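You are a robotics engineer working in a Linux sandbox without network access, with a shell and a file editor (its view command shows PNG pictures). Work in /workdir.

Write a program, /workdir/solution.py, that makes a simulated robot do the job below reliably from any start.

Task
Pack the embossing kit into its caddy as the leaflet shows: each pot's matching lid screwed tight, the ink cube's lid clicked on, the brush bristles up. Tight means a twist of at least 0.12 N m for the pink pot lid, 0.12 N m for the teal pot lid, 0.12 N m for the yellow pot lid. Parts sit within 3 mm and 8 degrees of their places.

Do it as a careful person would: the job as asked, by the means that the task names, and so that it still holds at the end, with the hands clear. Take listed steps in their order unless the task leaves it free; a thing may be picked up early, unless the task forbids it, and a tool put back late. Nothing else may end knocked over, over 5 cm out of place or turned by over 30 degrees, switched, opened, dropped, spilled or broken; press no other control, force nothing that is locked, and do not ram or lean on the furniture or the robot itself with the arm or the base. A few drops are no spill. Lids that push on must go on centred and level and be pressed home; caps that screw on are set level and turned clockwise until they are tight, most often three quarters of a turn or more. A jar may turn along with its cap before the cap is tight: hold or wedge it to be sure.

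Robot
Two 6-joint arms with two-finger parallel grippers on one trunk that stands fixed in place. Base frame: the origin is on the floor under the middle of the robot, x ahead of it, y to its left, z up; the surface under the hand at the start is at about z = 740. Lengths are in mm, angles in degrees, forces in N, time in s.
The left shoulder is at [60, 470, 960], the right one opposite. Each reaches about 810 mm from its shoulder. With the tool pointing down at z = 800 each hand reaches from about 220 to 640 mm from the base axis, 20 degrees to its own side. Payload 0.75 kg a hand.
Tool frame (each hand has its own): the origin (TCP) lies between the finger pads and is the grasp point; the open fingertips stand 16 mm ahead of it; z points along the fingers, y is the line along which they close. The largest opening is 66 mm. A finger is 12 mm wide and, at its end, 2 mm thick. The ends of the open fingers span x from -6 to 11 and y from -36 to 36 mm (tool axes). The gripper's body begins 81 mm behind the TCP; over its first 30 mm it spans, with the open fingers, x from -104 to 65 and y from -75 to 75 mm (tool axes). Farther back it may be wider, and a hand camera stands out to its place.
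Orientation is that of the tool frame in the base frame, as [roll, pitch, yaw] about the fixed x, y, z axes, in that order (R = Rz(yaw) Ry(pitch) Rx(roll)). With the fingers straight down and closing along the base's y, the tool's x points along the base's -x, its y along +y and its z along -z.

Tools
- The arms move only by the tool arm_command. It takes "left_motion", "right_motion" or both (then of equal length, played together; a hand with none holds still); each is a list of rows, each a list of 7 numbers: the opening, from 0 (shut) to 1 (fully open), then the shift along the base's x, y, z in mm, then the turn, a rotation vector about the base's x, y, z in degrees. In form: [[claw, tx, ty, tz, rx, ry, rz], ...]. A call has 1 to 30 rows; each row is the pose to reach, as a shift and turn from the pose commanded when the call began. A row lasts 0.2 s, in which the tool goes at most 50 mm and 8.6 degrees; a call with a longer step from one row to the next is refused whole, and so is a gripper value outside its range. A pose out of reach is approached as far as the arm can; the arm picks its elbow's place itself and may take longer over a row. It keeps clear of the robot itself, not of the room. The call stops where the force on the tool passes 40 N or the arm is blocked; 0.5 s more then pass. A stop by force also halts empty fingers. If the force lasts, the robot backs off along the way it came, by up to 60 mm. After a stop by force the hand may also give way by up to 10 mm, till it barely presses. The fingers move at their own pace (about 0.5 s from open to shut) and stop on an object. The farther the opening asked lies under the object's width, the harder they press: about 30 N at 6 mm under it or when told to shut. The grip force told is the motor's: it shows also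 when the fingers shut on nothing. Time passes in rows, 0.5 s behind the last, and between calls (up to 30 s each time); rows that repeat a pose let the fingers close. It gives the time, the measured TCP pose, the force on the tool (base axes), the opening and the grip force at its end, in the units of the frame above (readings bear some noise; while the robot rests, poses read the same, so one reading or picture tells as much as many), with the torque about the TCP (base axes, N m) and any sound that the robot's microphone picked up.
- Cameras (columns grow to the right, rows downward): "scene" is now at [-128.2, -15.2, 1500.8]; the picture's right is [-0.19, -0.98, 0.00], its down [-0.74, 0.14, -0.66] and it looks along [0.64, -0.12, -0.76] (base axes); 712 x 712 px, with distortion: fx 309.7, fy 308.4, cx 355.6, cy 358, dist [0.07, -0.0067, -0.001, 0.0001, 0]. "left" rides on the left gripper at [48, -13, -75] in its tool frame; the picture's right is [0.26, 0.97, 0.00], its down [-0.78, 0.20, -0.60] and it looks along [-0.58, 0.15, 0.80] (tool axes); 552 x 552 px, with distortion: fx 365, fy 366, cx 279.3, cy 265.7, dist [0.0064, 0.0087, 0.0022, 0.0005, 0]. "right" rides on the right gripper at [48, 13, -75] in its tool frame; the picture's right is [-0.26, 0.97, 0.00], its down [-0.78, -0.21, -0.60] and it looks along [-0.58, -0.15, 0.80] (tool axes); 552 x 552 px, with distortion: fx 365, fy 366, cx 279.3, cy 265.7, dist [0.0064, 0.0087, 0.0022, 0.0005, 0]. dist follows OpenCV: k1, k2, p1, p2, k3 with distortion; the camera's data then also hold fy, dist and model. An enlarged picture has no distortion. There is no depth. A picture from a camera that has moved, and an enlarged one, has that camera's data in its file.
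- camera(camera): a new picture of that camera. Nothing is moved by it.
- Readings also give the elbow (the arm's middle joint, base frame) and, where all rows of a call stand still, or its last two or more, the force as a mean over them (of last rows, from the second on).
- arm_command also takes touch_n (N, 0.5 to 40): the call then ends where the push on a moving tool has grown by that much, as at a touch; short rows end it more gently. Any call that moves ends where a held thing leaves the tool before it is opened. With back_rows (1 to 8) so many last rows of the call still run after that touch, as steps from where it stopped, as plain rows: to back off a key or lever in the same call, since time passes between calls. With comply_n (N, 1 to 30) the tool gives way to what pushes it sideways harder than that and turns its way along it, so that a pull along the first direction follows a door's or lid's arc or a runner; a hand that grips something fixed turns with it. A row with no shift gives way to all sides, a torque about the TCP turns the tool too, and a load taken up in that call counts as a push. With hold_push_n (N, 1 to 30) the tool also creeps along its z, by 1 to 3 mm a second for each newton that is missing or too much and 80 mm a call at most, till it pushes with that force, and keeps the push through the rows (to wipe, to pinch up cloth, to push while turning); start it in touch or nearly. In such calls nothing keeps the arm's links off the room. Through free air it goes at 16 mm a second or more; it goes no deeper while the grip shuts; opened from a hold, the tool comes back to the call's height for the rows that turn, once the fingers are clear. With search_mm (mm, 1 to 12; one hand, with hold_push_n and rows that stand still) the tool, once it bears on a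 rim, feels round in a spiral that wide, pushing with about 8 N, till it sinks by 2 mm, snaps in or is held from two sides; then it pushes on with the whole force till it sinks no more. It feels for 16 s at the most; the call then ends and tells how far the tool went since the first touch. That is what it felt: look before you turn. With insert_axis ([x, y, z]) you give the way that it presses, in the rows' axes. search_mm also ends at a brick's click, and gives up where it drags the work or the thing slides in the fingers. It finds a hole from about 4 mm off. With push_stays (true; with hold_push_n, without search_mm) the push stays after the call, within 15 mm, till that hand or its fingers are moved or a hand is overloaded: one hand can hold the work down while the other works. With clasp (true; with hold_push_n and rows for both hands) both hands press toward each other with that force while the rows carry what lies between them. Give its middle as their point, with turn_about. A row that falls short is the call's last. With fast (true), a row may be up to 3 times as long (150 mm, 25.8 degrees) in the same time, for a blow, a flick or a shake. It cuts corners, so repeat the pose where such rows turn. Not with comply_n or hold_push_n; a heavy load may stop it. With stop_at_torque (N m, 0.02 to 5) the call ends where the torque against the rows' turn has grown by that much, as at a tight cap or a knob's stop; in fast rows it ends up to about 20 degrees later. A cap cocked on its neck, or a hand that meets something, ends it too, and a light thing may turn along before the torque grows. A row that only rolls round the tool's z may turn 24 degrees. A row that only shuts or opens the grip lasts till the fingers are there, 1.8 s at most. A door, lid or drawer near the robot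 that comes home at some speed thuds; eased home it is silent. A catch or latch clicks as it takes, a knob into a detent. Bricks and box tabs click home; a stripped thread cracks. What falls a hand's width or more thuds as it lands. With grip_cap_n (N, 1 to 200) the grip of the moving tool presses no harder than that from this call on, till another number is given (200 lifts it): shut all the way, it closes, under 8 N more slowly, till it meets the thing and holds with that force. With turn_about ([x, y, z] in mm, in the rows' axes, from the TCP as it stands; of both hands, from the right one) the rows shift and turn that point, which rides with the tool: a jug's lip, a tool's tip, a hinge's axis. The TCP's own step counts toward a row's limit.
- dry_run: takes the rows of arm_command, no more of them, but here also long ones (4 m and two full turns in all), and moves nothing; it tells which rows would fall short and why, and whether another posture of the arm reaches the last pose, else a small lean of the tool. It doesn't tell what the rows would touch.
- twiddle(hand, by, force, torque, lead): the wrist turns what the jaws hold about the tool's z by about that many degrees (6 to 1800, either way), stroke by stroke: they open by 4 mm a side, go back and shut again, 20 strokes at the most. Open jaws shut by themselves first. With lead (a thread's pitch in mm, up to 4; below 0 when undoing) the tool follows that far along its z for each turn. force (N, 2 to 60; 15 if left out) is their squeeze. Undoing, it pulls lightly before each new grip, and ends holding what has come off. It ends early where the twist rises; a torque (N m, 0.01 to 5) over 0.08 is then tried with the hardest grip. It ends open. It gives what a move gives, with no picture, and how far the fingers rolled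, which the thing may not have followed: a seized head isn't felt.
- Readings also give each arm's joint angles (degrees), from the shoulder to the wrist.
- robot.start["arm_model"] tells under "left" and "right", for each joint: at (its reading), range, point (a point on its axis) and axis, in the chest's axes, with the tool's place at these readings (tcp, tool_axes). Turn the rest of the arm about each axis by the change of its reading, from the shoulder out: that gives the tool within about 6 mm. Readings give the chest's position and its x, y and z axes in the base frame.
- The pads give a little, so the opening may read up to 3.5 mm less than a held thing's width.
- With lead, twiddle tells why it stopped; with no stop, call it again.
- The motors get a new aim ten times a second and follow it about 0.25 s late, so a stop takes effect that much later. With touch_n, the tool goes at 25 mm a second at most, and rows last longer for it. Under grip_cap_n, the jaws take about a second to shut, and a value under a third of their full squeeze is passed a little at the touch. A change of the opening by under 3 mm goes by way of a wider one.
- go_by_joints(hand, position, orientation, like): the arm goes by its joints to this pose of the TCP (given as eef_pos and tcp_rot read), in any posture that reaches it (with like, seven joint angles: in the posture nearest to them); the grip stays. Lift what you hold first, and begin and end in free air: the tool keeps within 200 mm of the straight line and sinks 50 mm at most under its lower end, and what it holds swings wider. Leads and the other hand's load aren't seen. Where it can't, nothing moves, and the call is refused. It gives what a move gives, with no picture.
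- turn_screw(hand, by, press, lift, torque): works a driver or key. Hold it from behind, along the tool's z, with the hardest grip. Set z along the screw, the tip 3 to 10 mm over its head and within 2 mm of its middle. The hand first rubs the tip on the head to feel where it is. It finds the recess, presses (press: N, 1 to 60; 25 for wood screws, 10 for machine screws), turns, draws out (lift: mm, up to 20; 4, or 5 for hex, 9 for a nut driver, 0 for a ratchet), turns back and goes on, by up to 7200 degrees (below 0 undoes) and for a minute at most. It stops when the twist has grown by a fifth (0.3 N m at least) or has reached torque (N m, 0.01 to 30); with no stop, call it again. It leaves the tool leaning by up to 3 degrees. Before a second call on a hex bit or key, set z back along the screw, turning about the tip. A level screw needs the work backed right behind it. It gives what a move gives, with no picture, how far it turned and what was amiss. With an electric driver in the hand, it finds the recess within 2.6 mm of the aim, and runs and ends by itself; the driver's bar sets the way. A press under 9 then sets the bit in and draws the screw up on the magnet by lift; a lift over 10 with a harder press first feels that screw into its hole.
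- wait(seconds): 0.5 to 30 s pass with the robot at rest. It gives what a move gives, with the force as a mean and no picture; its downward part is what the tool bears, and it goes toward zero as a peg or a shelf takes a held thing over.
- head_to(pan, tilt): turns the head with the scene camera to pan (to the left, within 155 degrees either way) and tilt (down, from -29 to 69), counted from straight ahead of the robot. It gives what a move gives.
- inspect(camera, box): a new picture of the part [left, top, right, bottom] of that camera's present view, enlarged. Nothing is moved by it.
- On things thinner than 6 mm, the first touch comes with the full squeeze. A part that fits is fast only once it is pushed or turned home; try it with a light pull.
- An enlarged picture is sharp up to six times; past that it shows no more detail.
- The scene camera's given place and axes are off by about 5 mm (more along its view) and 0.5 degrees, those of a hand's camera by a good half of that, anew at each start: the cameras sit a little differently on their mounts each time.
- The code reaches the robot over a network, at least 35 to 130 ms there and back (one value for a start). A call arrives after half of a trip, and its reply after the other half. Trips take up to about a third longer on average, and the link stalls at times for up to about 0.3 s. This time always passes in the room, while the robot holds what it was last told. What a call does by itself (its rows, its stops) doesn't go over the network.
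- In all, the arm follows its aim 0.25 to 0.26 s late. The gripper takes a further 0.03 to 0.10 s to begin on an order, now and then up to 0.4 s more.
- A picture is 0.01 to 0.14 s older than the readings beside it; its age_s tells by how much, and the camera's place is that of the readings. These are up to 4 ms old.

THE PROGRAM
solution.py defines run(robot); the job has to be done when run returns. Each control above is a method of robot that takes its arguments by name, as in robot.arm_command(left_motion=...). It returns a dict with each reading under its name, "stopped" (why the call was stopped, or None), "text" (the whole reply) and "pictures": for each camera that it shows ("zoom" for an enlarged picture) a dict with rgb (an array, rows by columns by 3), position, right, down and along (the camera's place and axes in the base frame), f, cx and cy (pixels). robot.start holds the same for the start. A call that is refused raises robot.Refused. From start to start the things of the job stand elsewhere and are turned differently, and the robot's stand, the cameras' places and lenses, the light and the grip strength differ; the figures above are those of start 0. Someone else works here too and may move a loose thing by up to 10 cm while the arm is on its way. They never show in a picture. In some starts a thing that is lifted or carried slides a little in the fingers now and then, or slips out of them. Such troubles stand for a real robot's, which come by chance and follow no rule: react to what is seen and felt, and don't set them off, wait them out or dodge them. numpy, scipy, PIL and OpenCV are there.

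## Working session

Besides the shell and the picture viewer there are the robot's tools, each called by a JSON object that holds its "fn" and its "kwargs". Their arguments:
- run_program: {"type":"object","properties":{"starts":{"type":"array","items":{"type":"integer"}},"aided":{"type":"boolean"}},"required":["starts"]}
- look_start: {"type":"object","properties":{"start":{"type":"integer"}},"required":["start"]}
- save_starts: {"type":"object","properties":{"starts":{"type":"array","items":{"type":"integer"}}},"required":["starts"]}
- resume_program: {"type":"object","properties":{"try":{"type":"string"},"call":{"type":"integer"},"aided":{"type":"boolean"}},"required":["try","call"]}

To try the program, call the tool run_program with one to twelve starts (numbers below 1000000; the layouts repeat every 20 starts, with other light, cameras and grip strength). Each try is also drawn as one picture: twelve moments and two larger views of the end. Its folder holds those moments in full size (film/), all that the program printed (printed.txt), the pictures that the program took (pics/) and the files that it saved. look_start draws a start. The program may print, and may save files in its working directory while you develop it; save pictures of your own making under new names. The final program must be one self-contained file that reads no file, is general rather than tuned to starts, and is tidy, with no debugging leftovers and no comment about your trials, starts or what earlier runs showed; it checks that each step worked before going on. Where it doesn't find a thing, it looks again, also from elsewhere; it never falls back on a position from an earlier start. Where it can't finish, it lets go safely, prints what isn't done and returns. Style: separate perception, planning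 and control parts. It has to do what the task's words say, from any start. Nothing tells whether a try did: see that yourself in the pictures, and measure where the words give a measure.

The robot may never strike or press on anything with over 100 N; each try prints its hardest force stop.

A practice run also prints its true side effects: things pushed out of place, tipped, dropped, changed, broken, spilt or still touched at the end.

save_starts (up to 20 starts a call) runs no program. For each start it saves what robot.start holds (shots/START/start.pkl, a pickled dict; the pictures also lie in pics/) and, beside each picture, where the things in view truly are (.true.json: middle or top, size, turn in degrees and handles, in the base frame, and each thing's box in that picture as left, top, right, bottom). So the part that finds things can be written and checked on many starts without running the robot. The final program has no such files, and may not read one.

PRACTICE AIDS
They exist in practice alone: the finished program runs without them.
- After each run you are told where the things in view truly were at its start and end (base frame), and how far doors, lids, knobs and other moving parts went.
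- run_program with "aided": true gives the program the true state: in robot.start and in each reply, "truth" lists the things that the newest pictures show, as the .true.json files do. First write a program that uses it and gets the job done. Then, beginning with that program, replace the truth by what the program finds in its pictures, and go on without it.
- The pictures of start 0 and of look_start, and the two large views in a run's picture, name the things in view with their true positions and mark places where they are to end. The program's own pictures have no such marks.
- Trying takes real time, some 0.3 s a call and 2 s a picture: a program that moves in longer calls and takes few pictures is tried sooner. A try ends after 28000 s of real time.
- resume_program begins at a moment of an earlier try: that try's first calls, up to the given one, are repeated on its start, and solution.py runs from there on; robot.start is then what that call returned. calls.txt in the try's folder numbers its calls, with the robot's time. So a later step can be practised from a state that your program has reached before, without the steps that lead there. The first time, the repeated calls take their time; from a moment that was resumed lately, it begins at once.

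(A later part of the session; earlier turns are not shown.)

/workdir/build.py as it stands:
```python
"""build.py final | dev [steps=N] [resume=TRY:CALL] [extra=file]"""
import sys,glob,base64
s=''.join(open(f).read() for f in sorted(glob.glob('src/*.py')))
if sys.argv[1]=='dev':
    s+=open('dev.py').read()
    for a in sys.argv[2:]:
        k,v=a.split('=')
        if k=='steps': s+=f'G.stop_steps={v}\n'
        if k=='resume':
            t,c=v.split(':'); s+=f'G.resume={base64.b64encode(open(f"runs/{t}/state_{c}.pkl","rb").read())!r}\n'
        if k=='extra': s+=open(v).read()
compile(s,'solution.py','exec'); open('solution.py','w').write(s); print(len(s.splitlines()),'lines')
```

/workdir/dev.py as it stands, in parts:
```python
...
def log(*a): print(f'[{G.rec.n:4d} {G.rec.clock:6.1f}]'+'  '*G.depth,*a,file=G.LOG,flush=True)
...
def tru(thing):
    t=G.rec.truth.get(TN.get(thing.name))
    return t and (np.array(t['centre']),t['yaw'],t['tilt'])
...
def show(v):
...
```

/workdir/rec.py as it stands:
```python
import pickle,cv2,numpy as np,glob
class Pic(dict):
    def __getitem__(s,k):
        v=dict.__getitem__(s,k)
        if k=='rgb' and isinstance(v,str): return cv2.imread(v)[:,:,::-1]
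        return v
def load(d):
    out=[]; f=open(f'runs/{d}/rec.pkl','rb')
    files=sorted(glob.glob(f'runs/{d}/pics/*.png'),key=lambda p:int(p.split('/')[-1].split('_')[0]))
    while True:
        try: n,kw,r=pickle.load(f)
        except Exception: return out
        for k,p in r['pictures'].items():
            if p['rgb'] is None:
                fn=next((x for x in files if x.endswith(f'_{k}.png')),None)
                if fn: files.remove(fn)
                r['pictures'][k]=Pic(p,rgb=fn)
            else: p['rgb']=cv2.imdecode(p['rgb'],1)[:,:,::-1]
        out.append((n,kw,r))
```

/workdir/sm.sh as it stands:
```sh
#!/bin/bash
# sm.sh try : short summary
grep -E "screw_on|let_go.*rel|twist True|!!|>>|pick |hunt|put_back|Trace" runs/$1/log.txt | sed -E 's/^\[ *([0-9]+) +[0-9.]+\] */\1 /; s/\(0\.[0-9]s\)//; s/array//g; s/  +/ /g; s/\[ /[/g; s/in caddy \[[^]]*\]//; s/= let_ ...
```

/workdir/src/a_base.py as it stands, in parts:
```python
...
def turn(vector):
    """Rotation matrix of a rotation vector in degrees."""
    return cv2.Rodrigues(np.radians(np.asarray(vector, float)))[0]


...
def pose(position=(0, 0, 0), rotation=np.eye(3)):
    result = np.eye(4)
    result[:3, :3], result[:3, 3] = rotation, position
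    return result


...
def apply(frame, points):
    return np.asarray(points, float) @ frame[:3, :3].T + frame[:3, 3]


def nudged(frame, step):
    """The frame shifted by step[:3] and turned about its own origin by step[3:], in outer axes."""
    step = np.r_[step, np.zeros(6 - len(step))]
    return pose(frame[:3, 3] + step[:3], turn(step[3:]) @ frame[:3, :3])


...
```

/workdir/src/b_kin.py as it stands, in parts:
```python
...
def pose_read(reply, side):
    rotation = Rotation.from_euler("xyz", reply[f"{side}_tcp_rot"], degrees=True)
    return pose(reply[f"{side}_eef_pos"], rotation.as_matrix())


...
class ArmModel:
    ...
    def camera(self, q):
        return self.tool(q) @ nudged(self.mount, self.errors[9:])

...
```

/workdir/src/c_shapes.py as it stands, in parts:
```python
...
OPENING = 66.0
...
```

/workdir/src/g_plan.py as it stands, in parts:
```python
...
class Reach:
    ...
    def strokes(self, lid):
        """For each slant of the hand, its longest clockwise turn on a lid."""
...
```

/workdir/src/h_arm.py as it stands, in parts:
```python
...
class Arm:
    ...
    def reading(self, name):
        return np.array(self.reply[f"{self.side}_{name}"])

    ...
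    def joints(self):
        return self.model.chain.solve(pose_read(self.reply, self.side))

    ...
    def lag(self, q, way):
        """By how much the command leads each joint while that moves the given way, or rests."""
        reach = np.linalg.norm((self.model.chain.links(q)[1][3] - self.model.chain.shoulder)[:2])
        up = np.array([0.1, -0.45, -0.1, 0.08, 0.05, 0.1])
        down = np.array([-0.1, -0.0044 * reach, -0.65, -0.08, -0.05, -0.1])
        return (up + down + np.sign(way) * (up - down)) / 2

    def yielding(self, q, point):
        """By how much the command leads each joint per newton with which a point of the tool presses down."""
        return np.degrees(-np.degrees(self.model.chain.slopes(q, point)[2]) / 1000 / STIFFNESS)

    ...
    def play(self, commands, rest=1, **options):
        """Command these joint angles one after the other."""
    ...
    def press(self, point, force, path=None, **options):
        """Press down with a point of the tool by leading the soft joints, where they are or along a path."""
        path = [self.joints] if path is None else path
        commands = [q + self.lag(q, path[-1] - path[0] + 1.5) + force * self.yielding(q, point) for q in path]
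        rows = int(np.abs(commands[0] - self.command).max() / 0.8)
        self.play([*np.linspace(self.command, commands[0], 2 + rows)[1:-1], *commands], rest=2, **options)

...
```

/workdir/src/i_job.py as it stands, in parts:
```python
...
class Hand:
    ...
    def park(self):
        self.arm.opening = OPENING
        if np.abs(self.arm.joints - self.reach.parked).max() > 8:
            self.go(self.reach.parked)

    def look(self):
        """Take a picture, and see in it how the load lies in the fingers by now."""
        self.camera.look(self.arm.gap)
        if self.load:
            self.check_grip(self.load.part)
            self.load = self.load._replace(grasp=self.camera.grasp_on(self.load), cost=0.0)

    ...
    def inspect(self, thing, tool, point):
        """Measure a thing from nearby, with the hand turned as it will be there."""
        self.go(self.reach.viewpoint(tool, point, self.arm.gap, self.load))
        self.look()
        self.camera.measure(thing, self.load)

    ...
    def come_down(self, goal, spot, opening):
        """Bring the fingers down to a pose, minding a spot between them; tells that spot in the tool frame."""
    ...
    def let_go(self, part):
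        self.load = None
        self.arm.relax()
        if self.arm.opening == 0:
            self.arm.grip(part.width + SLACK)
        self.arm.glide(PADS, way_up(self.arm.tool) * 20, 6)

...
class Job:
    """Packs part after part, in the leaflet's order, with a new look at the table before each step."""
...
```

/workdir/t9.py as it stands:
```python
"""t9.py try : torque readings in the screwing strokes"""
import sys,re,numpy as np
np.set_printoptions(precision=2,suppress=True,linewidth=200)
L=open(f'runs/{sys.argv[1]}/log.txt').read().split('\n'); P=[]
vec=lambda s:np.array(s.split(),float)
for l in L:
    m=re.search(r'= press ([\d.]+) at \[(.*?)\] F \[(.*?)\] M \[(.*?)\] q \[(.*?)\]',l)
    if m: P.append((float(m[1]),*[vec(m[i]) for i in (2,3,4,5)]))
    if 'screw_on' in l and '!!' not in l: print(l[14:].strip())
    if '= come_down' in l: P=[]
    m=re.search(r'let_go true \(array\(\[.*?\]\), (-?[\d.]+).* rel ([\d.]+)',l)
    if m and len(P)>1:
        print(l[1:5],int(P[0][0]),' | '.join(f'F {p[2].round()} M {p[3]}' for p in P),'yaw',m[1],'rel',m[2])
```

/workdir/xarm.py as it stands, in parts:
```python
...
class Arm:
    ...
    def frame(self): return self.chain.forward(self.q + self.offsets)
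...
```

{"fn": "run_program", "kwargs": {"starts": [59], "aided": true}}

```text
start 59: the program ran to its end; ended at 1589 s after 962 calls; force stops 0; side effects: none; picture: runs/031_start59/film.png
truly, at the start (base frame, mm): kit caddy middle [527.0, -69.0, 760.0], turned -87.0 degrees; pink powder pot middle [410.0, -51.0, 773.0], turned 33.0 degrees; teal powder pot middle [435.0, 172.0, 773.0], turned -91.0 degrees; yellow powder pot middle [589.0, 118.0, 773.0], turned 114.0 degrees; mini ink cube middle [374.0, 40.0, 763.0], turned -114.0 degrees; dusting brush middle [526.0, -384.0, 803.0], turned 93.0 degrees; pink pot lid middle [388.0, -258.0, 755.0], turned 42.0 degrees; teal pot lid middle [590.0, -242.0, 755.0], turned -175.0 degrees; yellow pot lid middle [654.0, -330.0, 755.0], turned -104.0 degrees; ink cube lid middle [460.0, -249.0, 755.0], turned 102.0 degrees; brush stand middle [526.0, -384.0, 760.0], turned -87.0 degrees; embossing kit project board middle [495.0, -70.0, 744.0], turned -87.0 degrees
truly, at the end (base frame, mm): kit caddy middle [522.0, -68.0, 760.0], turned -88.0 degrees; pink powder pot middle [550.0, 3.0, 780.0], turned -46.0 degrees; teal powder pot middle [553.0, -67.0, 780.0], turned -70.0 degrees; yellow powder pot middle [556.0, -137.0, 780.0], turned 26.0 degrees; mini ink cube middle [487.0, -34.0, 770.0], turned -178.0 degrees; dusting brush middle [492.0, -139.0, 805.0], turned 160.0 degrees; pink pot lid middle [550.0, 3.0, 801.0], turned 4.0 degrees; teal pot lid middle [553.0, -67.0, 801.0], turned 99.0 degrees; yellow pot lid middle [556.0, -137.0, 801.0], turned 151.0 degrees; ink cube lid middle [487.0, -34.0, 784.0], turned 2.0 degrees; brush stand middle [523.0, -385.0, 760.0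], turned -87.0 degrees
Setback: the teal pot is not where it was
The kit is packed.
calls 962 clock 1588.7 cpu 68
```

```bash
cd /workdir; ./sm.sh 031_start59
```

```text
58 pick left Hold(pink pot,left,pitch -30,cost 1.3)
95 pick left Hold(teal pot,left,pitch -20,cost 0.7)
97 !! measure the teal pot is not where it was
101 pick left Hold(teal pot,left,pitch -20,cost 0.6)
131 pick right Hold(teal pot,right,pitch -20,cost 0.7)
162 pick left Hold(yellow pot,left,pitch -20,cost 0.5)
191 pick right Hold(yellow pot,right,pitch -10,cost 0.3)
224 pick right Hold(pink lid,right,pitch -30,cost 2.3)
253  (([556., 2., 805.]), 137.0, 0)  rel 230.0 turned 0 
260 screw_on left pink lid Stroke(left pitch -40 angle 40)
277  (([555., 2., 804.]), 92.0, 0)  rel 272.0 turned 0 
290  (([555., 2., 804.]), 49.0, 0)  rel 314.0 turned 40 
304  (([555., 2., 804.]), 6.0, 0)  rel 357.0 turned 80 
318  (([554., 3., 803.]), -39.0, 0)  rel 40.0 turned 120 
332  (([555., 3., 803.]), -83.0, 0)  rel 83.0 turned 160 
347  (([554., 3., 802.]), -127.0, 0)  rel 126.0 turned 200 
360  (([554., 3., 802.]), -173.0, 0)  rel 170.0 turned 240 
377  (([554., 4., 802.]), 143.0, 0)  rel 213.0 turned 280 
391  (([554., 4., 801.]), 99.0, 0)  rel 256.0 turned 320 
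404  (([553., 4., 801.]), 55.0, 0)  rel 298.0 turned 360 
417  (([553., 4., 801.]), 44.0, 0)  rel 303.0 turned 400 
433  (([553., 5., 801.]), 35.0, 0)  rel 303.0 turned 440 
448  (([553., 5., 801.]), 23.0, 0)  rel 304.0 turned 480 
462  (([554., 5., 801.]), 12.0, 0)  rel 309.0 turned 520 
478  (([554., 4., 801.]), 5.0, 0)  rel 309.0 turned 520 
483 pick right Hold(teal lid,right,pitch -20,cost 0.9)
506  (([558., -64., 805.]), -142.0, 0)  rel 110.0 turned 0 
511 screw_on right teal lid Stroke(right pitch -30 angle 45)
527  (([558., -65., 804.]), 171.0, 0)  rel 155.0 turned 0 
542  (([558., -65., 804.]), 123.0, 0)  rel 203.0 turned 45 
556  (([558., -65., 803.]), 75.0, 0)  rel 250.0 turned 90 
569  (([557., -65., 803.]), 26.0, 0)  rel 298.0 turned 135 
582  (([557., -65., 803.]), -23.0, 0)  rel 346.0 turned 180 
594  (([557., -66., 802.]), -72.0, 0)  rel 34.0 turned 225 
606  (([557., -66., 802.]), -116.0, 0)  rel 76.0 turned 270 
618  (([557., -65., 801.]), -167.0, 0)  rel 125.0 turned 315 
633  (([557., -65., 801.]), 146.0, 0)  rel 171.0 turned 360 
645  (([557., -66., 801.]), 129.0, 0)  rel 182.0 turned 405 
658  (([556., -66., 801.]), 120.0, 0)  rel 183.0 turned 450 
672  (([557., -65., 801.]), 108.0, 0)  rel 190.0 turned 495 
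684  (([556., -66., 801.]), 100.0, 0)  rel 190.0 turned 495 
689 pick right Hold(yellow lid,right,pitch -20,cost 0.7)
715  (([559., -137., 805.]), -80.0, 0)  rel 152.0 turned 0 
721 screw_on right yellow lid Stroke(right pitch -20 angle 70)
735  (([559., -137., 804.]), -154.0, 0)  rel 224.0 turned 0 
748  (([558., -137., 803.]), 132.0, 0)  rel 297.0 turned 70 
763  (([558., -137., 803.]), 57.0, 0)  rel 11.0 turned 140 
777  (([558., -137., 802.]), -17.0, 0)  rel 84.0 turned 210 
790  (([558., -137., 802.]), -87.0, 0)  rel 152.0 turned 280 
804  (([557., -137., 801.]), -153.0, 0)  rel 216.0 turned 350 
816  (([557., -137., 801.]), -179.0, 0)  rel 226.0 turned 420 
829  (([557., -137., 801.]), 162.0, 0)  rel 234.0 turned 490 
842  (([556., -137., 801.]), 151.0, 0)  rel 235.0 turned 490 
846 pick right Hold(ink cube,right,pitch -20,cost 1.4)
879 pick right Hold(ink cube lid,right,pitch -20,cost 1.0)
905  (([488., -33., 785.]), 2.0, 0)  rel 180.0 turned 0 
921 >> ['heard: snap']
923  (([487., -34., 784.]), 2.0, 0)  rel 180.0 turned 0 
928 pick right Hold(brush,right,pitch -20,cost 0.7)
962 put_back left
962 put_back right
```

View /workdir/runs/031_start59/film.png

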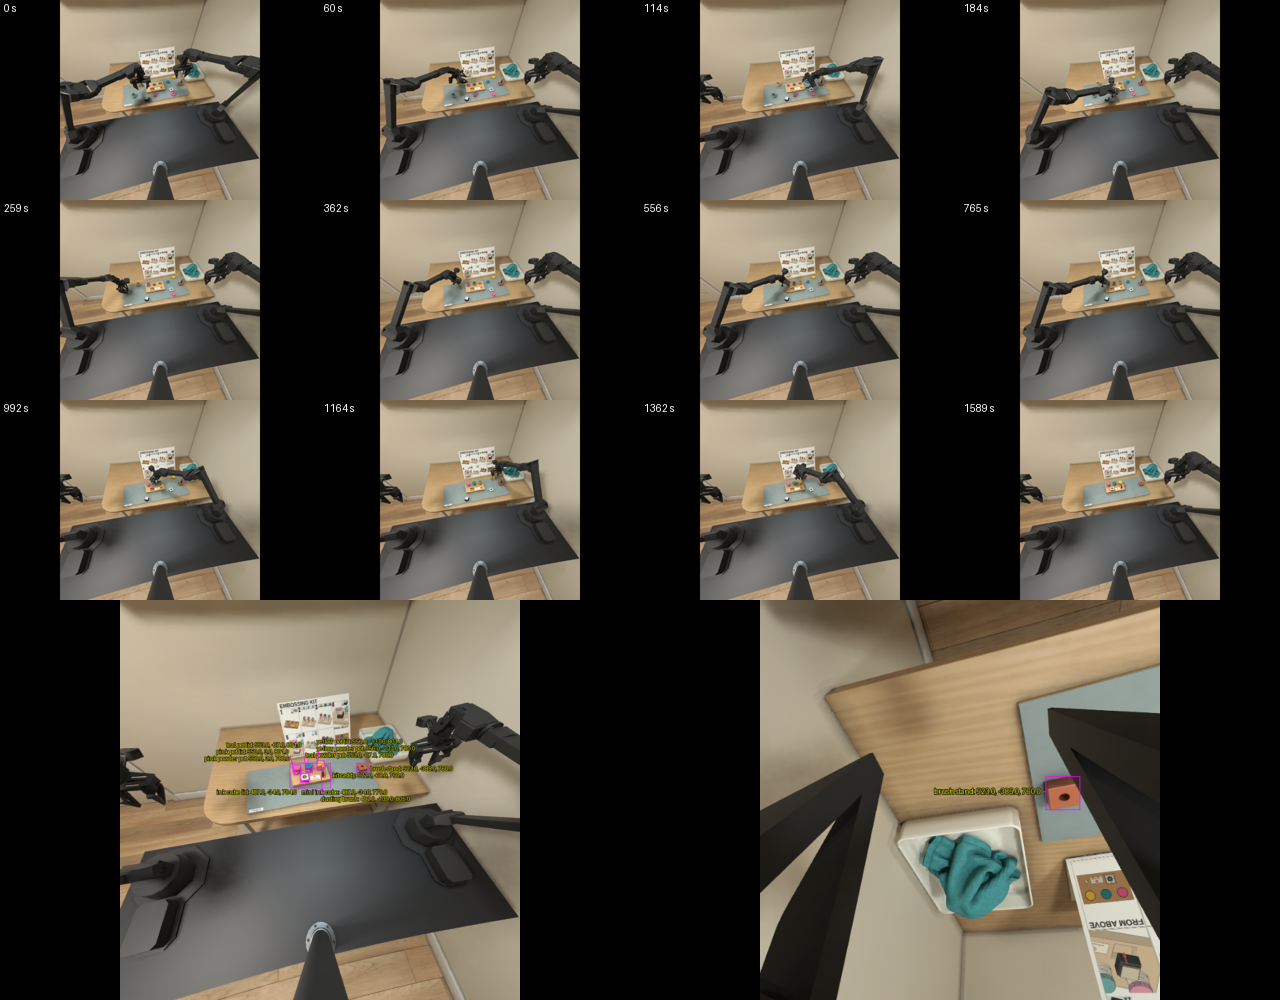

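```bash
cd /workdir && python t9.py 031_start59 | cut -c1-170; grep -E "= grip" runs/031_start59/log.txt | head -4;  grep -E "= grip" runs/030_start8/log.txt | head -4; python - <<'E'
from rec import load
R=load('031_start59')
print([t for t in R[-1][2]['truth'] if 'pink pot lid' in t['name']])
print(R[470][0],R[470][2].keys())
E
ls x; ./sm.sh 027_start13 | grep -E "rel|screw"; ./sm.sh 029_start0 | grep -E "rel|screw"; ls runs/027_start13/state* | sed 's/.*state_//' | sort -n | tr '\n' ' '
```

```text
screw_on left pink lid Stroke(left pitch -40 angle 40)
 277 11 F [ 6. -6. 14.] M [-0.38 -0.36  0.01] | F [-16.   9.  12.] M [-0.07 -0.22  0.25] | F [-16.  11.   3.] M [-0.06 -0.01  0.02] yaw 92.0 rel 272.0
 290 11 F [-4.  4. 14.] M [-0.4  -0.39  0.06] | F [-16.   8.  12.] M [-0.07 -0.24  0.25] | F [ 5. -2.  6.] M [ 0.02  0.26 -0.08] yaw 49.0 rel 314.0
 304 11 F [ 15. -13.  14.] M [-0.08 -0.28  0.02] | F [-17.   8.  10.] M [-0.07 -0.33  0.25] | F [ 6. -2.  5.] M [ 0.13  0.15 -0.15] yaw 6.0 rel 357.0
 318 11 F [-4.  2. 14.] M [-0.3  -0.42  0.03] | F [-16.   9.  11.] M [-0.19 -0.27  0.27] | F [-22.  13.   3.] M [-0.02 -0.19  0.16] yaw -39.0 rel 40.0
 332 11 F [-1. -0. 14.] M [-0.29 -0.51  0.  ] | F [-15.   8.  13.] M [-0.05 -0.23  0.25] | F [-22.  15.   6.] M [-0.1  -0.18  0.16] yaw -83.0 rel 83.0
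 347 11 F [-4.  2. 14.] M [-0.3  -0.5  -0.06] | F [-16.   8.  12.] M [-0.07 -0.25  0.22] | F [-22.  14.   4.] M [-0.16 -0.18  0.17] yaw -127.0 rel 126.0
 360 11 F [10. -8. 14.] M [-0.24 -0.15 -0.01] | F [-16.   9.  11.] M [-0.1  -0.3   0.22] | F [ 4. -1.  5.] M [ 0.08  0.24 -0.21] yaw -173.0 rel 170.0
 377 11 F [ 2. -2. 13.] M [-0.33 -0.44  0.04] | F [-14.   8.  13.] M [-0.06 -0.21  0.24] | F [-7.  6.  4.] M [ 0.2   0.15 -0.25] yaw 143.0 rel 213.0
 391 11 F [  9. -10.  12.] M [-0.42 -0.33  0.02] | F [-15.   8.  14.] M [-0.02 -0.1   0.2 ] | F [-20.  12.   6.] M [-0.14 -0.05  0.1 ] yaw 99.0 rel 256.0
 404 11 F [ 9. -8. 13.] M [-0.35 -0.29  0.01] | F [-14.   7.  12.] M [-0.07 -0.19  0.23] | F [-17.  11.   6.] M [ 0.05  0.05 -0.07] yaw 55.0 rel 298.0
 417 11 F [ 5. -5. 13.] M [-0.37 -0.42  0.06] | F [-15.   8.  13.] M [-0.07 -0.24  0.24] | F [-4.  2.  5.] M [ 0.1   0.13 -0.08] yaw 44.0 rel 303.0
 433 11 F [ 2. -3. 14.] M [-0.3  -0.48  0.01] | F [-15.   7.  13.] M [-0.28 -0.16  0.32] | F [10. -9.  5.] M [ 0.07  0.29 -0.18] yaw 35.0 rel 303.0
 448 11 F [ 0. -2. 13.] M [-0.27 -0.43 -0.04] | F [-17.   8.  13.] M [-0.25 -0.04  0.33] | F [-11.   6.   5.] M [ 0.09  0.06 -0.06] yaw 23.0 rel 304.0
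 462 25 F [ 8. -7. 29.] M [-0.35 -0.55  0.05] | F [-20.  10.  26.] M [ 0.03 -0.07  0.26] | F [-16.  12.   7.] M [ 0.16  0.24 -0.19] yaw 12.0 rel 309.0
 478 25 F [ 12. -10.  29.] M [-0.5  -0.43  0.04] | F [ 5. -6. 27.] M [ 0.22  0.39 -0.14] | F [-2.  1.  7.] M [0.07 0.04 0.11] yaw 5.0 rel 309.0
screw_on right teal lid Stroke(right pitch -30 angle 45)
 527 11 F [-1.  0. 13.] M [ 0.21 -0.48  0.03] | F [-11. -11.  11.] M [ 0.07 -0.13  0.16] | F [-15. -15.   4.] M [ 0.06 -0.12  0.1 ] yaw 171.0 rel 155.0
 542 11 F [ 3.  3. 13.] M [ 0.11 -0.5   0.06] | F [-14. -15.  11.] M [ 0.09 -0.16  0.17] | F [2. 1. 6.] M [-0.11  0.15 -0.08] yaw 123.0 rel 203.0
 556 11 F [-5. -4. 13.] M [ 0.25 -0.5   0.03] | F [-14. -15.  10.] M [ 0.14 -0.2   0.18] | F [3. 3. 6.] M [-0.26  0.26 -0.12] yaw 75.0 rel 250.0
 569 11 F [ 0.  0. 12.] M [ 0.24 -0.48  0.04] | F [-13. -15.  11.] M [ 0.16 -0.21  0.16] | F [-6. -8.  4.] M [-0.1  -0.1   0.05] yaw 26.0 rel 298.0
 582 11 F [ 8.  6. 14.] M [ 0.23 -0.46  0.02] | F [-13. -15.  12.] M [ 0.13 -0.17  0.17] | F [-13. -14.   5.] M [ 0.09 -0.11  0.15] yaw -23.0 rel 346.0
 594 11 F [ 7.  6. 14.] M [ 0.23 -0.43  0.07] | F [-13. -15.  12.] M [ 0.   -0.27  0.23] | F [-3. -2.  6.] M [-0.12  0.11  0.  ] yaw -72.0 rel 34.0
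 606 11 F [ 6.  4. 13.] M [ 0.24 -0.46  0.05] | F [-13. -14.  12.] M [ 0.11 -0.17  0.19] | F [-10. -12.   4.] M [-0.01 -0.07  0.07] yaw -116.0 rel 76.0
 618 11 F [ 7.  5. 13.] M [ 0.26 -0.45  0.02] | F [-13. -13.  11.] M [ 0.15 -0.15  0.2 ] | F [6. 6. 6.] M [-0.3   0.25 -0.11] yaw -167.0 rel 125.0
 633 11 F [ 7.  4. 14.] M [ 0.17 -0.49  0.02] | F [-12. -15.  12.] M [ 0.01 -0.23  0.18] | F [6. 7. 8.] M [-0.25  0.29 -0.15] yaw 146.0 rel 171.0
 645 11 F [-4. -3. 12.] M [ 0.28 -0.53  0.03] | F [-11. -14.  12.] M [ 0.17 -0.24  0.23] | F [20. 17.  8.] M [-0.37  0.24 -0.07] yaw 129.0 rel 182.0
 658 11 F [ 6.  5. 12.] M [ 0.11 -0.32  0.07] | F [-10. -14.  12.] M [ 0.15 -0.19  0.22] | F [12. 10.  7.] M [-0.36  0.2  -0.05] yaw 120.0 rel 183.0
 672 25 F [10.  8. 25.] M [ 0.44 -0.66  0.05] | F [-14. -19.  24.] M [-0.02 -0.09  0.23] | F [-18. -18.   5.] M [-0.2   0.05 -0.04] yaw 108.0 rel 190.0
 684 25 F [ 7.  5. 24.] M [ 0.46 -0.67  0.03] | F [-14. -18.  24.] M [ 0.02 -0.11  0.2 ] | F [4. 2. 8.] M [-0.21  0.24 -0.07] yaw 100.0 rel 190.0
screw_on right yellow lid Stroke(right pitch -20 angle 70)
 735 11 F [-3. -1. 11.] M [ 0.06 -0.5   0.04] | F [-16. -14.  11.] M [ 0.1  -0.12  0.16] | F [-1. -2.  5.] M [ 0.15 -0.12  0.13] yaw -154.0 rel 224.0
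 748 11 F [-10.  -6.  12.] M [ 0.15 -0.42  0.  ] | F [-17. -14.  12.] M [ 0.12 -0.15  0.14] | F [13. 10.  7.] M [-0.21  0.26 -0.02] yaw 132.0 rel 297.0
 763 11 F [ 4.  4. 13.] M [-0.03 -0.46  0.02] | F [-17. -14.  12.] M [ 0.04 -0.19  0.16] | F [19. 15.  9.] M [-0.3   0.38 -0.08] yaw 57.0 rel 11.0
 777 11 F [-4. -2. 14.] M [ 0.11 -0.37  0.03] | F [-16. -14.  12.] M [ 0.09 -0.09  0.14] | F [11.  8.  7.] M [-0.23  0.3  -0.04] yaw -17.0 rel 84.0
 790 11 F [ 0.  1. 11.] M [ 0.06 -0.29 -0.04] | F [-17. -14.  11.] M [ 0.13 -0.13  0.17] | F [4. 1. 6.] M [ 0.12 -0.07  0.12] yaw -87.0 rel 152.0
 804 11 F [ 9.  6. 12.] M [ 0.02 -0.3   0.03] | F [-17. -15.  12.] M [ 0.09 -0.04  0.14] | F [-3. -4.  6.] M [-0.01  0.12  0.03] yaw -153.0 rel 216.0
 816 11 F [ 5.  2. 14.] M [ 0.08 -0.47 -0.04] | F [-13. -15.  10.] M [ 0.05 -0.21  0.18] | F [12.  6.  6.] M [-0.01  0.    0.07] yaw -179.0 rel 226.0
 829 25 F [ 7.  4. 23.] M [ 0.18 -0.8   0.05] | F [-12. -12.  23.] M [ 0.06 -0.22  0.24] | F [8. 3. 8.] M [-0.39  0.13  0.  ] yaw 162.0 rel 234.0
 842 25 F [ 3.  2. 22.] M [ 0.14 -0.69  0.04] | F [-10. -12.  22.] M [ 0.07 -0.22  0.23] | F [ 2. -1.  7.] M [-0.3   0.06  0.06] yaw 151.0 rel 235.0
[  68  194.8]       = grip gap 38.2 force 32.4 (0.0s)
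[  87  217.5]         = grip gap 53.5 force 0.1 (0.0s)
[ 109  262.4]       = grip gap 38.4 force 33.1 (0.0s)
[ 123  281.5]         = grip gap 53.5 force 0.0 (0.0s)
[  68  189.8]       = grip gap 38.6 force 22.1 (0.0s)
[  84  210.4]         = grip gap 52.8 force 0.0 (0.0s)
[ 104  241.2]       = grip gap 38.6 force 21.9 (0.0s)
[ 121  266.3]         = grip gap 52.3 force 0.0 (0.0s)
[{'name': 'pink pot lid', 'centre': [550.0, 3.0, 801.0], 'size': [43.0, 43.0, 12.0], 'yaw': 4.0, 'tilt': 0, 'foot_top_z': [795.0, 807.0]}]
arm_command dict_keys(['stopped', 'text', 'clock', 'left_eef_pos', 'left_tcp_rot', 'left_ft_force', 'left_moment', 'left_finger_gap', 'left_gripper_force', 'left_joint angles', 'left_elbow', 'right_eef_pos', 'right_tcp_rot', 'right_ft_force', 'right_moment', 'right_finger_gap', 'right_gripper_force', 'right_joint angles', 'right_elbow', "left joints allow a turn about the tool's z of", 'chest position', 'chest axes', 'head pan, tilt', 'truth', 'pictures'])
e1.py
e2.py
e3.py
s0.py
w20.pkl
w21.pkl
w22.pkl
w23.pkl
w24.pkl
w25.pkl
w26.pkl
w27.pkl
w28.pkl
w29.pkl
w30.pkl
w31.pkl
w32.pkl
w33.pkl
w34.pkl
w35.pkl
w36.pkl
w37.pkl
w38.pkl
w39.pkl
190  (([335., -76., 805.]), 57.0, 0)  rel 131.0 turned 0 
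196 screw_on right pink lid Stroke(right pitch 0 angle 280)
212  (([334., -77., 802.]), 140.0, 0)  rel 42.0 turned 270 
231  (([334., -78., 801.]), -139.0, 0)  rel 222.0 turned 540 
248  (([334., -78., 801.]), -140.0, 0)  rel 221.0 turned 540 
280  (([367., -14., 805.]), 9.0, 0)  rel 144.0 turned 0 
287 screw_on right teal lid Stroke(right pitch 0 angle 280)
301  (([366., -15., 802.]), 94.0, 0)  rel 55.0 turned 270 
315  (([366., -15., 801.]), 175.0, 0)  rel 233.0 turned 540 
330  (([366., -15., 801.]), 174.0, 0)  rel 232.0 turned 540 
367  (([397., 48., 805.]), -69.0, 0)  rel 114.0 turned 0 
374 screw_on left yellow lid Stroke(left pitch 0 angle 280)
388  (([396., 50., 802.]), 23.0, 0)  rel 20.0 turned 270 
405  (([395., 50., 801.]), 151.0, 0)  rel 200.0 turned 540 
420  (([396., 50., 801.]), 150.0, 0)  rel 203.0 turned 540 
529  (([405., -73., 785.]), 153.0, 0)  rel 90.0 turned 0 
545  (([405., -74., 784.]), 152.0, 0)  rel 91.0 turned 0 
205  (([450., -201., 805.]), 107.0, 0)  rel 221.0 turned 0 
211 screw_on right pink lid Stroke(right pitch 0 angle 280)
228  (([449., -203., 803.]), -142.0, 0)  rel 105.0 turned 270 
244  (([449., -204., 801.]), -2.0, 0)  rel 306.0 turned 540 
260  (([448., -204., 801.]), -6.0, 0)  rel 309.0 turned 540 
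293  (([439., -134., 805.]), -127.0, 0)  rel 85.0 turned 0 
299 screw_on right teal lid Stroke(right pitch 0 angle 280)
317  (([437., -136., 802.]), -25.0, 0)  rel 341.0 turned 270 
334  (([436., -136., 801.]), 57.0, 0)  rel 176.0 turned 540 
350  (([436., -136., 801.]), 56.0, 0)  rel 176.0 turned 540 
385  (([427., -66., 805.]), -17.0, 0)  rel 287.0 turned 0 
392 screw_on right yellow lid Stroke(right pitch 0 angle 280)
409  (([426., -67., 802.]), 65.0, 0)  rel 202.0 turned 270 
422  (([426., -68., 801.]), -152.0, 0)  rel 17.0 turned 540 
438  (([426., -68., 801.]), -154.0, 0)  rel 18.0 turned 540 
522  (([504., -163., 785.]), -172.0, 0)  rel 0.0 turned 0 
0.pkl 29.pkl 51.pkl 86.pkl 126.pkl 157.pkl 190.pkl 248.pkl 280.pkl 330.pkl 367.pkl 420.pkl 426.pkl 441.pkl 461.pkl 497.pkl 529.pkl 545.pkl 578.pkl 
```

```bash
cd /workdir && cat x/e3.py; ls runs | sed -n 1,60p | tr '\n' ' '; for d in runs/02[0-3]*; do echo $d; grep -vE "= go |^ {20}|= survey|home_in|= lower|grasp_on|measure" $d/log.txt | tail -22 | cut -c1-170; done
```

```text
def xrun(self):
    self.take_stock(); w=self.world; lid=w.lids[0]
    hand=self.hands[1]; arm=hand.arm
    _,first,stroke=max(hand.reach.strokes(lid),key=lambda s:s[0]); grasp=nudged(first,-lid.frame[:3,3])
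    r0=tru(lid)[1]-tru(lid.under)[1]
    S=dict(used=999,down=False); TIP=np.array([3.4,0,FINGERTIP])
    def up():
        if S['down']: arm.relax(); arm.glide(PADS,Z*15,6); S['down']=False
    def regrip():
        up()
        arm.opening=60
        hand.inspect(lid,first,lid.frame[:3,3])
        goal=pose(lid.frame[:3,3]+Z*6,first[:3,:3])@pose(-TIP)
        arm.opening=33
        hand.go(hand.reach.joints(raised(goal,8))); arm.home_in(goal,TIP,.6); arm.lower(goal,TIP); S['used']=0; S['down']=True
    rel=lambda:(r0-tru(lid)[1]+tru(lid.under)[1])%360
    def tw(angle,force,thr,pace=2.5):
        if S['used']+angle>245: regrip()
        point=TIP; q6=arm.joints[5]; l0=tru(lid)[1]; p0=tru(lid.under)[1]
        arm.press(point,force); m0=arm.reading('moment')[2]; start=arm.tool; axis=apply(start,point)
        ss=np.linspace(0,angle,int(angle/pace)+1)[1:]
        qs=[hand.reach.joints(about(axis,-Z*s)@start) for s in ss]
        cmds=[q+arm.lag(q,1)+force*arm.yielding(q,point) for q in qs]
        a0=arm.model.chain.forward(arm.command)
        rows=[[arm.opening/66,*map(float,step_between(a0,arm.model.chain.forward(c)))] for c in cmds]
        arm.reply=arm.robot.arm_command(right_motion=rows,**({'stop_at_torque':thr} if thr else {}))
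        st=arm.reply['stopped']; arm.command=arm.joints if st else cmds[-1]
        d=arm.joints[5]-q6; S['used']+=d
        log(f'TW P {force} q6 {arm.joints[5]:.0f} thr {thr} {"STOP" if st else "free"} turned {d:.1f} lid {(l0-tru(lid)[1])%360} pot {(p0-tru(lid.under)[1]+9)%360-9} rel {rel()} M {m0} {arm.reading("moment")[2]} F {arm.reading("ft_force")} gap {arm.gap} tip {apply(arm.tool,TIP).round(1)} {tru(lid)} {tru(w.caddy)[0][:2]} {tru(w.caddy)[1]}')
        if st: arm.anchor()
        return st
    for k in range(6): tw(60,8,.04,7)
    for k in range(6):
        if tw(20,8,.04,5): break
    for P,thr in ((16,.1),(16,.13),(16,.15),(22,.15),(22,.17),(22,.19),(22,.22),(26,.2),(26,.23)):
        if tw(25,P,thr): 
            S['used']=999
    up()
Job.run=xrun
002_start0 003_start0 004_start13 004_start4 005_start13 005_start4 006_start4 007_start13 008_start13 009_start13 010_start13 011_start13 012_start13 013_start13 014_start0 014_start1 014_start3 014_start5 014_start7 014_start9 015_start13 016_start13 017_start13 018_start13 019_start13 020_start13 021_start13 022_start13 023_start13 024_start20 024_start21 024_start22 024_start23 024_start24 024_start25 024_start26 024_start27 024_start28 024_start29 025_start30 025_start31 025_start32 025_start33 025_start34 025_start35 025_start36 025_start37 025_start38 025_start39 026_start22 026_start26 026_start28 027_start13 028_start8 029_start0 030_start8 031_start59 runs/020_start13
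[  81  545.7] Traceback (most recent call last):
  File "solution.py", line 1804, in run
    G.job.run()
    ~~~~~~~~~^^
  File "solution.py", line 1837, in xrun
    miss=0 if tw(15,P,thr,1.5) else miss+1
              ~~^^^^^^^^^^^^^^
  File "solution.py", line 1819, in tw
    if S['used']+angle>245 or arm.gap<40: regrip()
  File "solution.py", line 1817, in regrip
    hand.inspect(lid,first,lid.frame[:3,3]); hand.close_on(lid,nudged(grasp,lid.frame[:3,3]+Z)); S['used']=0
  File "solution.py", line 1747, in g
    try: r=f(self,*a,**k)
           ~^^^^^^^^^^^^^
  File "solution.py", line 1467, in close_on
    ~~~~~~~~~~~^^^^^^^^^^^^^^^^^^
  File "solution.py", line 1747, in g
    try: r=f(self,*a,**k)
           ~^^^^^^^^^^^^^
    raise Setback(f"the {self.side} hand does not get to its place")
<run_path>.Setback: the right hand does not get to its place

runs/021_start13
[ 126  624.4] TW P 12 thr 0.08 STOP turned 3.6 rel 76.0 M 0.03 -0.03 Fz 1.3 gap 41.9 z 813.7 (array([326., -81., 801.]), 136.0, 0)
[ 128  626.5]   = press 12.0 at [330.  -80.  802.5] F [ 2.7  3.2 14.5] (0.0s)
[ 129  629.8] TW P 12 thr 0.1 STOP turned 7.7 rel 77.0 M 0.03 0.0 Fz 1.3 gap 41.9 z 813.5 (array([326., -81., 801.]), 128.0, 0)
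[ 131  631.9]   = press 12.0 at [329.9 -80.  802.4] F [ 3.   4.5 14.3] (0.0s)
[ 132  636.5] TW P 12 thr 0.12 free turned 13.9 rel 77.0 M -0.02 0.19 Fz 12.4 gap 41.9 z 812.8 (array([326., -82., 801.]), 115.0, 0)
[ 133  637.9]   = press 12.0 at [330.  -79.8 802.5] F [ 6.3  9.6 16. ] (0.0s)
[ 134  642.5] TW P 12 thr 0.14 free turned 14.2 rel 78.0 M 0.02 0.2 Fz 13.7 gap 41.6 z 812.5 (array([326., -82., 801.]), 101.0, 1)
[ 135  643.9]   = press 14.0 at [330.3 -79.7 801.5] F [ 5.2  6.  13.3] (0.0s)
[ 136  646.9] TW P 14 thr None free turned 29.2 rel 80.0 M -0.07 0.13 Fz 12.2 gap 41.9 z 808.9 (array([325., -82., 801.]), 74.0, 1)
[ 137  648.2]   = press 14.0 at [330.1 -79.8 801.6] F [ 5.1  5.7 13.4] (0.0s)
[ 138  649.7] TW P 14 thr 0.05 STOP turned 3.4 rel 79.0 M -0.04 -0.01 Fz -0.3 gap 41.9 z 806.5 (array([325., -82., 801.]), 73.0, 0)
[ 140  651.8]   = press 14.0 at [329.7 -80.1 801.6] F [ 3.2  3.7 14.2] (0.0s)
[ 141  655.6] TW P 14 thr 0.08 STOP turned 13.2 rel 79.0 M -0.03 -0.02 Fz -0.4 gap 39.7 z 800.9 (array([324., -83., 801.]), 68.0, 0)
[ 145  660.7]   = let_go true (array([324., -82., 801.]), 68.0, 0) in caddy [-70.14  31.79  41.  ] (0.0s)
[ 155  676.1]   = close_on miss [ 0.2  0.5 -0.3 -0.6 -0.  -0.1] gap 41.1 force 19.9 true (array([325., -82., 801.]), 68.0, 0) (0.0s)
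[ 156  677.5]   = press 14.0 at [327.4 -81.4 801.1] F [ 5.8  6.7 17.2] (0.0s)
[ 157  680.0] TW P 14 thr 0.1 STOP turned 5.7 rel 80.0 M -0.08 0.0 Fz 0.7 gap 41.1 z 812.3 (array([324., -82., 801.]), 62.0, 0)
[ 159  682.2]   = press 14.0 at [327.1 -81.5 801.3] F [ 3.3  2.6 17.3] (0.0s)
[ 160  686.3] TW P 14 thr 0.12 free turned 14.2 rel 80.0 M -0.02 0.08 Fz 14.8 gap 41.1 z 812.1 (array([324., -83., 801.]), 48.0, 0)
[ 161  687.7]   = press 14.0 at [327.1 -81.5 801.5] F [-0.1 -1.2 17.3] (0.0s)
[ 162  691.9] TW P 14 thr 0.14 free turned 14.4 rel 80.0 M -0.04 0.11 Fz 14.6 gap 41.1 z 812.1 (array([324., -83., 801.]), 34.0, 0)
[ 165  696.0]   = let_go true (array([324., -83., 801.]), 34.0, 0) in caddy [-71.02  31.33  41.  ] (0.0s)
runs/022_start13
[ 129  666.3] TW P 9 F 9 T 0 q6 45 thr 0.15 free turned 43.3 rel 77.0 M -0.01 0.08 Fz 4.5 gap 41.4 z 810.7 (array([344., -57., 802.]), -147.0, 3) [404. -11.]
[ 130  667.6]   = press 9.0 at [323.3 -75.  800.3] F [3.9 6.2 9.7] (0.0s)
[ 131  673.3] TW P 9 F 9 T 0 q6 86 thr 0.15 free turned 41.7 rel 77.0 M 0.0 0.13 Fz 4.3 gap 40.9 z 809.6 (array([348., -59., 802.]), 170.0, 4) [409. -11.]
[ 134  677.4]   = let_go true (array([348., -57., 801.]), 169.0, 0) in caddy [-69.47  30.33  41.  ] (0.0s)
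[ 137  687.9] Traceback (most recent call last):
  File "solution.py", line 1804, in run
    G.job.run()
    ~~~~~~~~~^^
  File "solution.py", line 1839, in xrun
    regrip()
    ~~~~~~^^
  File "solution.py", line 1817, in regrip
    hand.inspect(lid,first,lid.frame[:3,3]); hand.close_on(lid,nudged(grasp,lid.frame[:3,3]+Z)); S['used']=0
    ~~~~~~~~~~~~^^^^^^^^^^^^^^^^^^^^^^^^^^^
  File "solution.py", line 1454, in inspect
    ~~~~~~~~~~~~~~~~~~~^^^^^^^^^^^^^^^^^^
  File "solution.py", line 1747, in g
    try: r=f(self,*a,**k)
           ~^^^^^^^^^^^^^
    raise Setback(f"the {thing.name} is not where it was")
<run_path>.Setback: the pink lid is not where it was

runs/023_start13
[  50  491.2]   = press 8.0 at [333.7 -77.1 808.3] F [ 0.9  0.1 10.8] (0.0s)
[  51  493.4] TW P 8 q6 93 thr 0.04 free turned 18.8 lid 19.0 pot 1.0 rel 61.0 M 0.02 0.1 F [ 7.4  7.1 15.5] gap 32.5 tip [334.9 -77.6 808.2] (array([328., -79., 801.]), 
[  52  494.7]   = press 8.0 at [334.9 -77.5 808.2] F [-0.3 -1.9 12.4] (0.0s)
[  53  495.9] TW P 8 q6 100 thr 0.04 STOP turned 7.5 lid 7.0 pot -2.0 rel 70.0 M -0.02 -0.08 F [-1.4 -3.1  3.6] gap 32.6 tip [335.7 -77.9 808.2] (array([329., -80., 801.]
[  66  519.2]   = press 16.0 at [331.3 -79.  807.9] F [ 6.9  8.3 21.1] (0.0s)
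[  67  524.0] TW P 16 q6 -98 thr 0.1 STOP turned 23.8 lid 20.0 pot 11.0 rel 79.0 M -0.06 0.0 F [-3.  -5.6  2.8] gap 32.6 tip [329.7 -78.7 808. ] (array([327., -80., 801.]
[  80  538.9]   = press 16.0 at [330.9 -78.6 807.9] F [ 7.7 10.5 19.1] (0.0s)
[  81  543.1] TW P 16 q6 -97 thr 0.13 free turned 24.4 lid 12.0 pot 10.0 rel 81.0 M -0.04 0.08 F [-5.2 -8.2 16.2] gap 33.3 tip [328.  -78.2 808. ] (array([327., -81., 801
[  82  544.4]   = press 16.0 at [327.9 -78.2 807.9] F [ 5.4  7.7 20.5] (0.0s)
[  83  549.0] TW P 16 q6 -73 thr 0.15 free turned 24.1 lid 22.0 pot 21.0 rel 82.0 M -0.01 0.14 F [ 3.3 -0.4 17.2] gap 33.8 tip [327.9 -77.7 808.1] (array([327., -82., 801
[  84  550.4]   = press 22.0 at [328.  -77.5 807.8] F [ 3.1  4.  25. ] (0.0s)
[  85  554.2] TW P 22 q6 -56 thr 0.15 STOP turned 16.5 lid 16.0 pot 8.0 rel 90.0 M 0.0 -0.03 F [-3.5 -4.2  0. ] gap 32.5 tip [328.  -77.5 808. ] (array([327., -82., 801.]
[  97  570.3]   = press 22.0 at [330.  -80.4 807.6] F [ 6.   7.4 23.6] (0.0s)
[  98  574.9] TW P 22 q6 -97 thr 0.17 free turned 24.1 lid 23.0 pot 24.0 rel 90.0 M 0.0 0.2 F [-2.5 -6.2 23. ] gap 32.5 tip [328.1 -81.3 807.7] (array([326., -81., 801.])
[  99  576.3]   = press 22.0 at [328.  -81.3 807.6] F [ 6.4  8.1 26.1] (0.0s)
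[ 100  580.8] TW P 22 q6 -73 thr 0.19 free turned 24.2 lid 18.0 pot 17.0 rel 91.0 M -0.07 0.14 F [ 2.9  2.5 21.8] gap 33.7 tip [326.8 -80.8 807.9] (array([327., -82., 801
[ 101  582.2]   = press 22.0 at [326.8 -80.6 807.8] F [ 8.  10.1 25.9] (0.0s)
[ 102  586.0] TW P 22 q6 -50 thr 0.22 free turned 23.5 lid 23.0 pot 24.0 rel 90.0 M -0.05 0.31 F [ 1.4  0.5 20.1] gap 34.1 tip [326.5 -80.4 807.9] (array([326., -83., 801
[ 103  587.3]   = press 26.0 at [326.5 -80.3 807.7] F [ 8.7 10.2 28.6] (0.0s)
[ 104  589.2] TW P 26 q6 -43 thr 0.2 STOP turned 6.9 lid 7.0 pot 7.0 rel 90.0 M -0.08 -0.07 F [-3.1 -3.8  2.5] gap 32.8 tip [326.1 -79.8 808. ] (array([326., -82., 801.])
[ 116  605.6]   = press 26.0 at [329.2 -81.  807.8] F [ 3.3  4.  29.2] (0.0s)
[ 117  609.0] TW P 26 q6 -98 thr 0.23 free turned 23.8 lid 21.0 pot 21.0 rel 91.0 M 0.0 0.27 F [-0.3 -0.7 25.4] gap 33.2 tip [328.1 -81.3 807.7] (array([326., -83., 801.]
```

```bash
cd /workdir
ls runs/031_start59/state* | sed 's/.*state_//' | sort -n | tr '\n' ' '
cat > x/e4.py <<'E'
def xstroke(job,lid,force=25,apart=31,roll=12.5,angle=45,ramp=25,pics=False,parts=4):
    stroke=max((s for r in job.hand_of for s in r.strokes(lid)),key=lambda s:s.merit); hand=job.hand_of[stroke.reach]; arm=hand.arm
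    for h in job.hands:
        if h is not hand: h.park()
    angle=min(angle,stroke.angle)
    arm.opening=OPENING; hand.inspect(lid,stroke.start,lid.frame[:3,3])
    tips=hand.come_down(nudged(stroke.start,lid.frame[:3,3]),lid.frame[:3,3]-lid.foot,apart)
    shares=np.linspace(0,angle,17)
    path=np.array([hand.reach.joints(pose(lid.frame[:3,3],turn(-Z*s))@stroke.start@pose(rotation=turn(Z*roll*min(s/ramp,1)))) for s in shares]); path=path-path[0]+arm.joints
    l0,p0=tru(lid)[1],tru(lid.under)[1]; r0=REL0[lid.name]
    log(f'XX {lid.name} {show(stroke)} force {force} apart {apart} roll {roll} ramp {ramp}')
    def note(tag):
        if pics: hand.camera.look(arm.gap)
        log(f'XX   {tag:5} lid {(l0-tru(lid)[1]+20)%360-20:.0f} pot {(p0-tru(lid.under)[1]+20)%360-20:.0f} rel {360+(tru(lid.under)[1]-tru(lid)[1]-r0)%360:.0f} tilt {tru(lid)[2]} at {tru(lid)[0][:2]} caddy {tru(job.world.caddy)[0][:2]} gap {arm.gap} tip {(apply(arm.tool,tips)-lid.frame[:3,3]+lid.foot).round(1)} Fz {arm.reading("ft_force")[2]} M6 {arm.reading("moment")@pose_read(arm.reply,arm.side)[:3,2]:.2f}')
    try:
        note('touch'); arm.press(tips,force,path[:1]); note('press'); n=16//parts
        for i in range(0,16,n):
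            arm.play([q+arm.lag(q,path[-1]-path[0]+1.5)+force*arm.yielding(q,tips) for q in path[i+1:i+n+1]],rest=1); note(f'{shares[i+n]:.0f}')
    except Setback as e: log('XX   stop',str(e)[:80])
    arm.press(tips,0,[min(path,key=lambda q:np.linalg.norm(q-arm.joints))]); note('eased')
    hand.let_go(lid); pics=False; note('off')
REL0={'pink lid':230,'teal lid':110,'yellow lid':152}
E
cat x/e4.py > x/e4a.py; cat >> x/e4a.py <<'E'
def xrun(self):
    P,T,Yl=self.world.lids
    for lid in (T,P):
        xstroke(self,lid,pics=True)
        xstroke(self,lid,roll=4)
        xstroke(self,lid,roll=21,pics=True)
        xstroke(self,lid,apart=36)
Job.run=xrun
E
python build.py dev resume=031_start59:842 extra=x/e4a.py
```

```text
0.pkl 29.pkl 53.pkl 88.pkl 97.pkl 124.pkl 155.pkl 184.pkl 217.pkl 253.pkl 478.pkl 506.pkl 684.pkl 715.pkl 842.pkl 872.pkl 905.pkl 923.pkl 956.pkl 1957 lines
```

{"fn": "resume_program", "kwargs": {"try": "031_start59", "call": 842, "aided": true}}

```text
start 59: the program ran to its end; ended at 1619 s after 158 calls; force stops 1, the hardest at 40 N; side effects: none; picture: runs/032_start59/film.png
truly, at the start (base frame, mm): kit caddy middle [527.0, -69.0, 760.0], turned -87.0 degrees; pink powder pot middle [410.0, -51.0, 773.0], turned 33.0 degrees; teal powder pot middle [435.0, 172.0, 773.0], turned -91.0 degrees; yellow powder pot middle [589.0, 118.0, 773.0], turned 114.0 degrees; mini ink cube middle [374.0, 40.0, 763.0], turned -114.0 degrees; dusting brush middle [526.0, -384.0, 803.0], turned 93.0 degrees; pink pot lid middle [388.0, -258.0, 755.0], turned 42.0 degrees; teal pot lid middle [590.0, -242.0, 755.0], turned -175.0 degrees; yellow pot lid middle [654.0, -330.0, 755.0], turned -104.0 degrees; ink cube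 lid middle [460.0, -249.0, 755.0], turned 102.0 degrees; brush stand middle [526.0, -384.0, 760.0], turned -87.0 degrees; embossing kit project board middle [495.0, -70.0, 744.0], turned -87.0 degrees
truly, at the end (base frame, mm): kit caddy middle [525.0, -72.0, 760.0], turned -89.0 degrees; pink powder pot middle [558.0, -3.0, 783.0], turned -75.0 degrees; teal powder pot middle [556.0, -72.0, 780.0], turned -109.0 degrees; yellow powder pot middle [557.0, -142.0, 780.0], turned 25.0 degrees; mini ink cube middle [373.0, 40.0, 763.0], turned -114.0 degrees; dusting brush middle [524.0, -384.0, 803.0], turned 93.0 degrees; pink pot lid middle [562.0, -4.0, 804.0], turned -27.0 degrees; teal pot lid middle [556.0, -72.0, 801.0], turned 58.0 degrees; yellow pot lid middle [557.0, -142.0, 801.0], turned 150.0 degrees; ink cube lid middle [459.0, -249.0, 755.0], turned 102.0 degrees; embossing kit project board middle [494.0, -70.0, 744.0], turned -87.0 degrees; embossing kit leaflet middle [809.0, -160.0, 873.0], turned -85.0 degrees; brush stand middle [524.0, -384.0, 760.0], turned -87.0 degrees
calls 158 clock 1619.1 cpu 5
```

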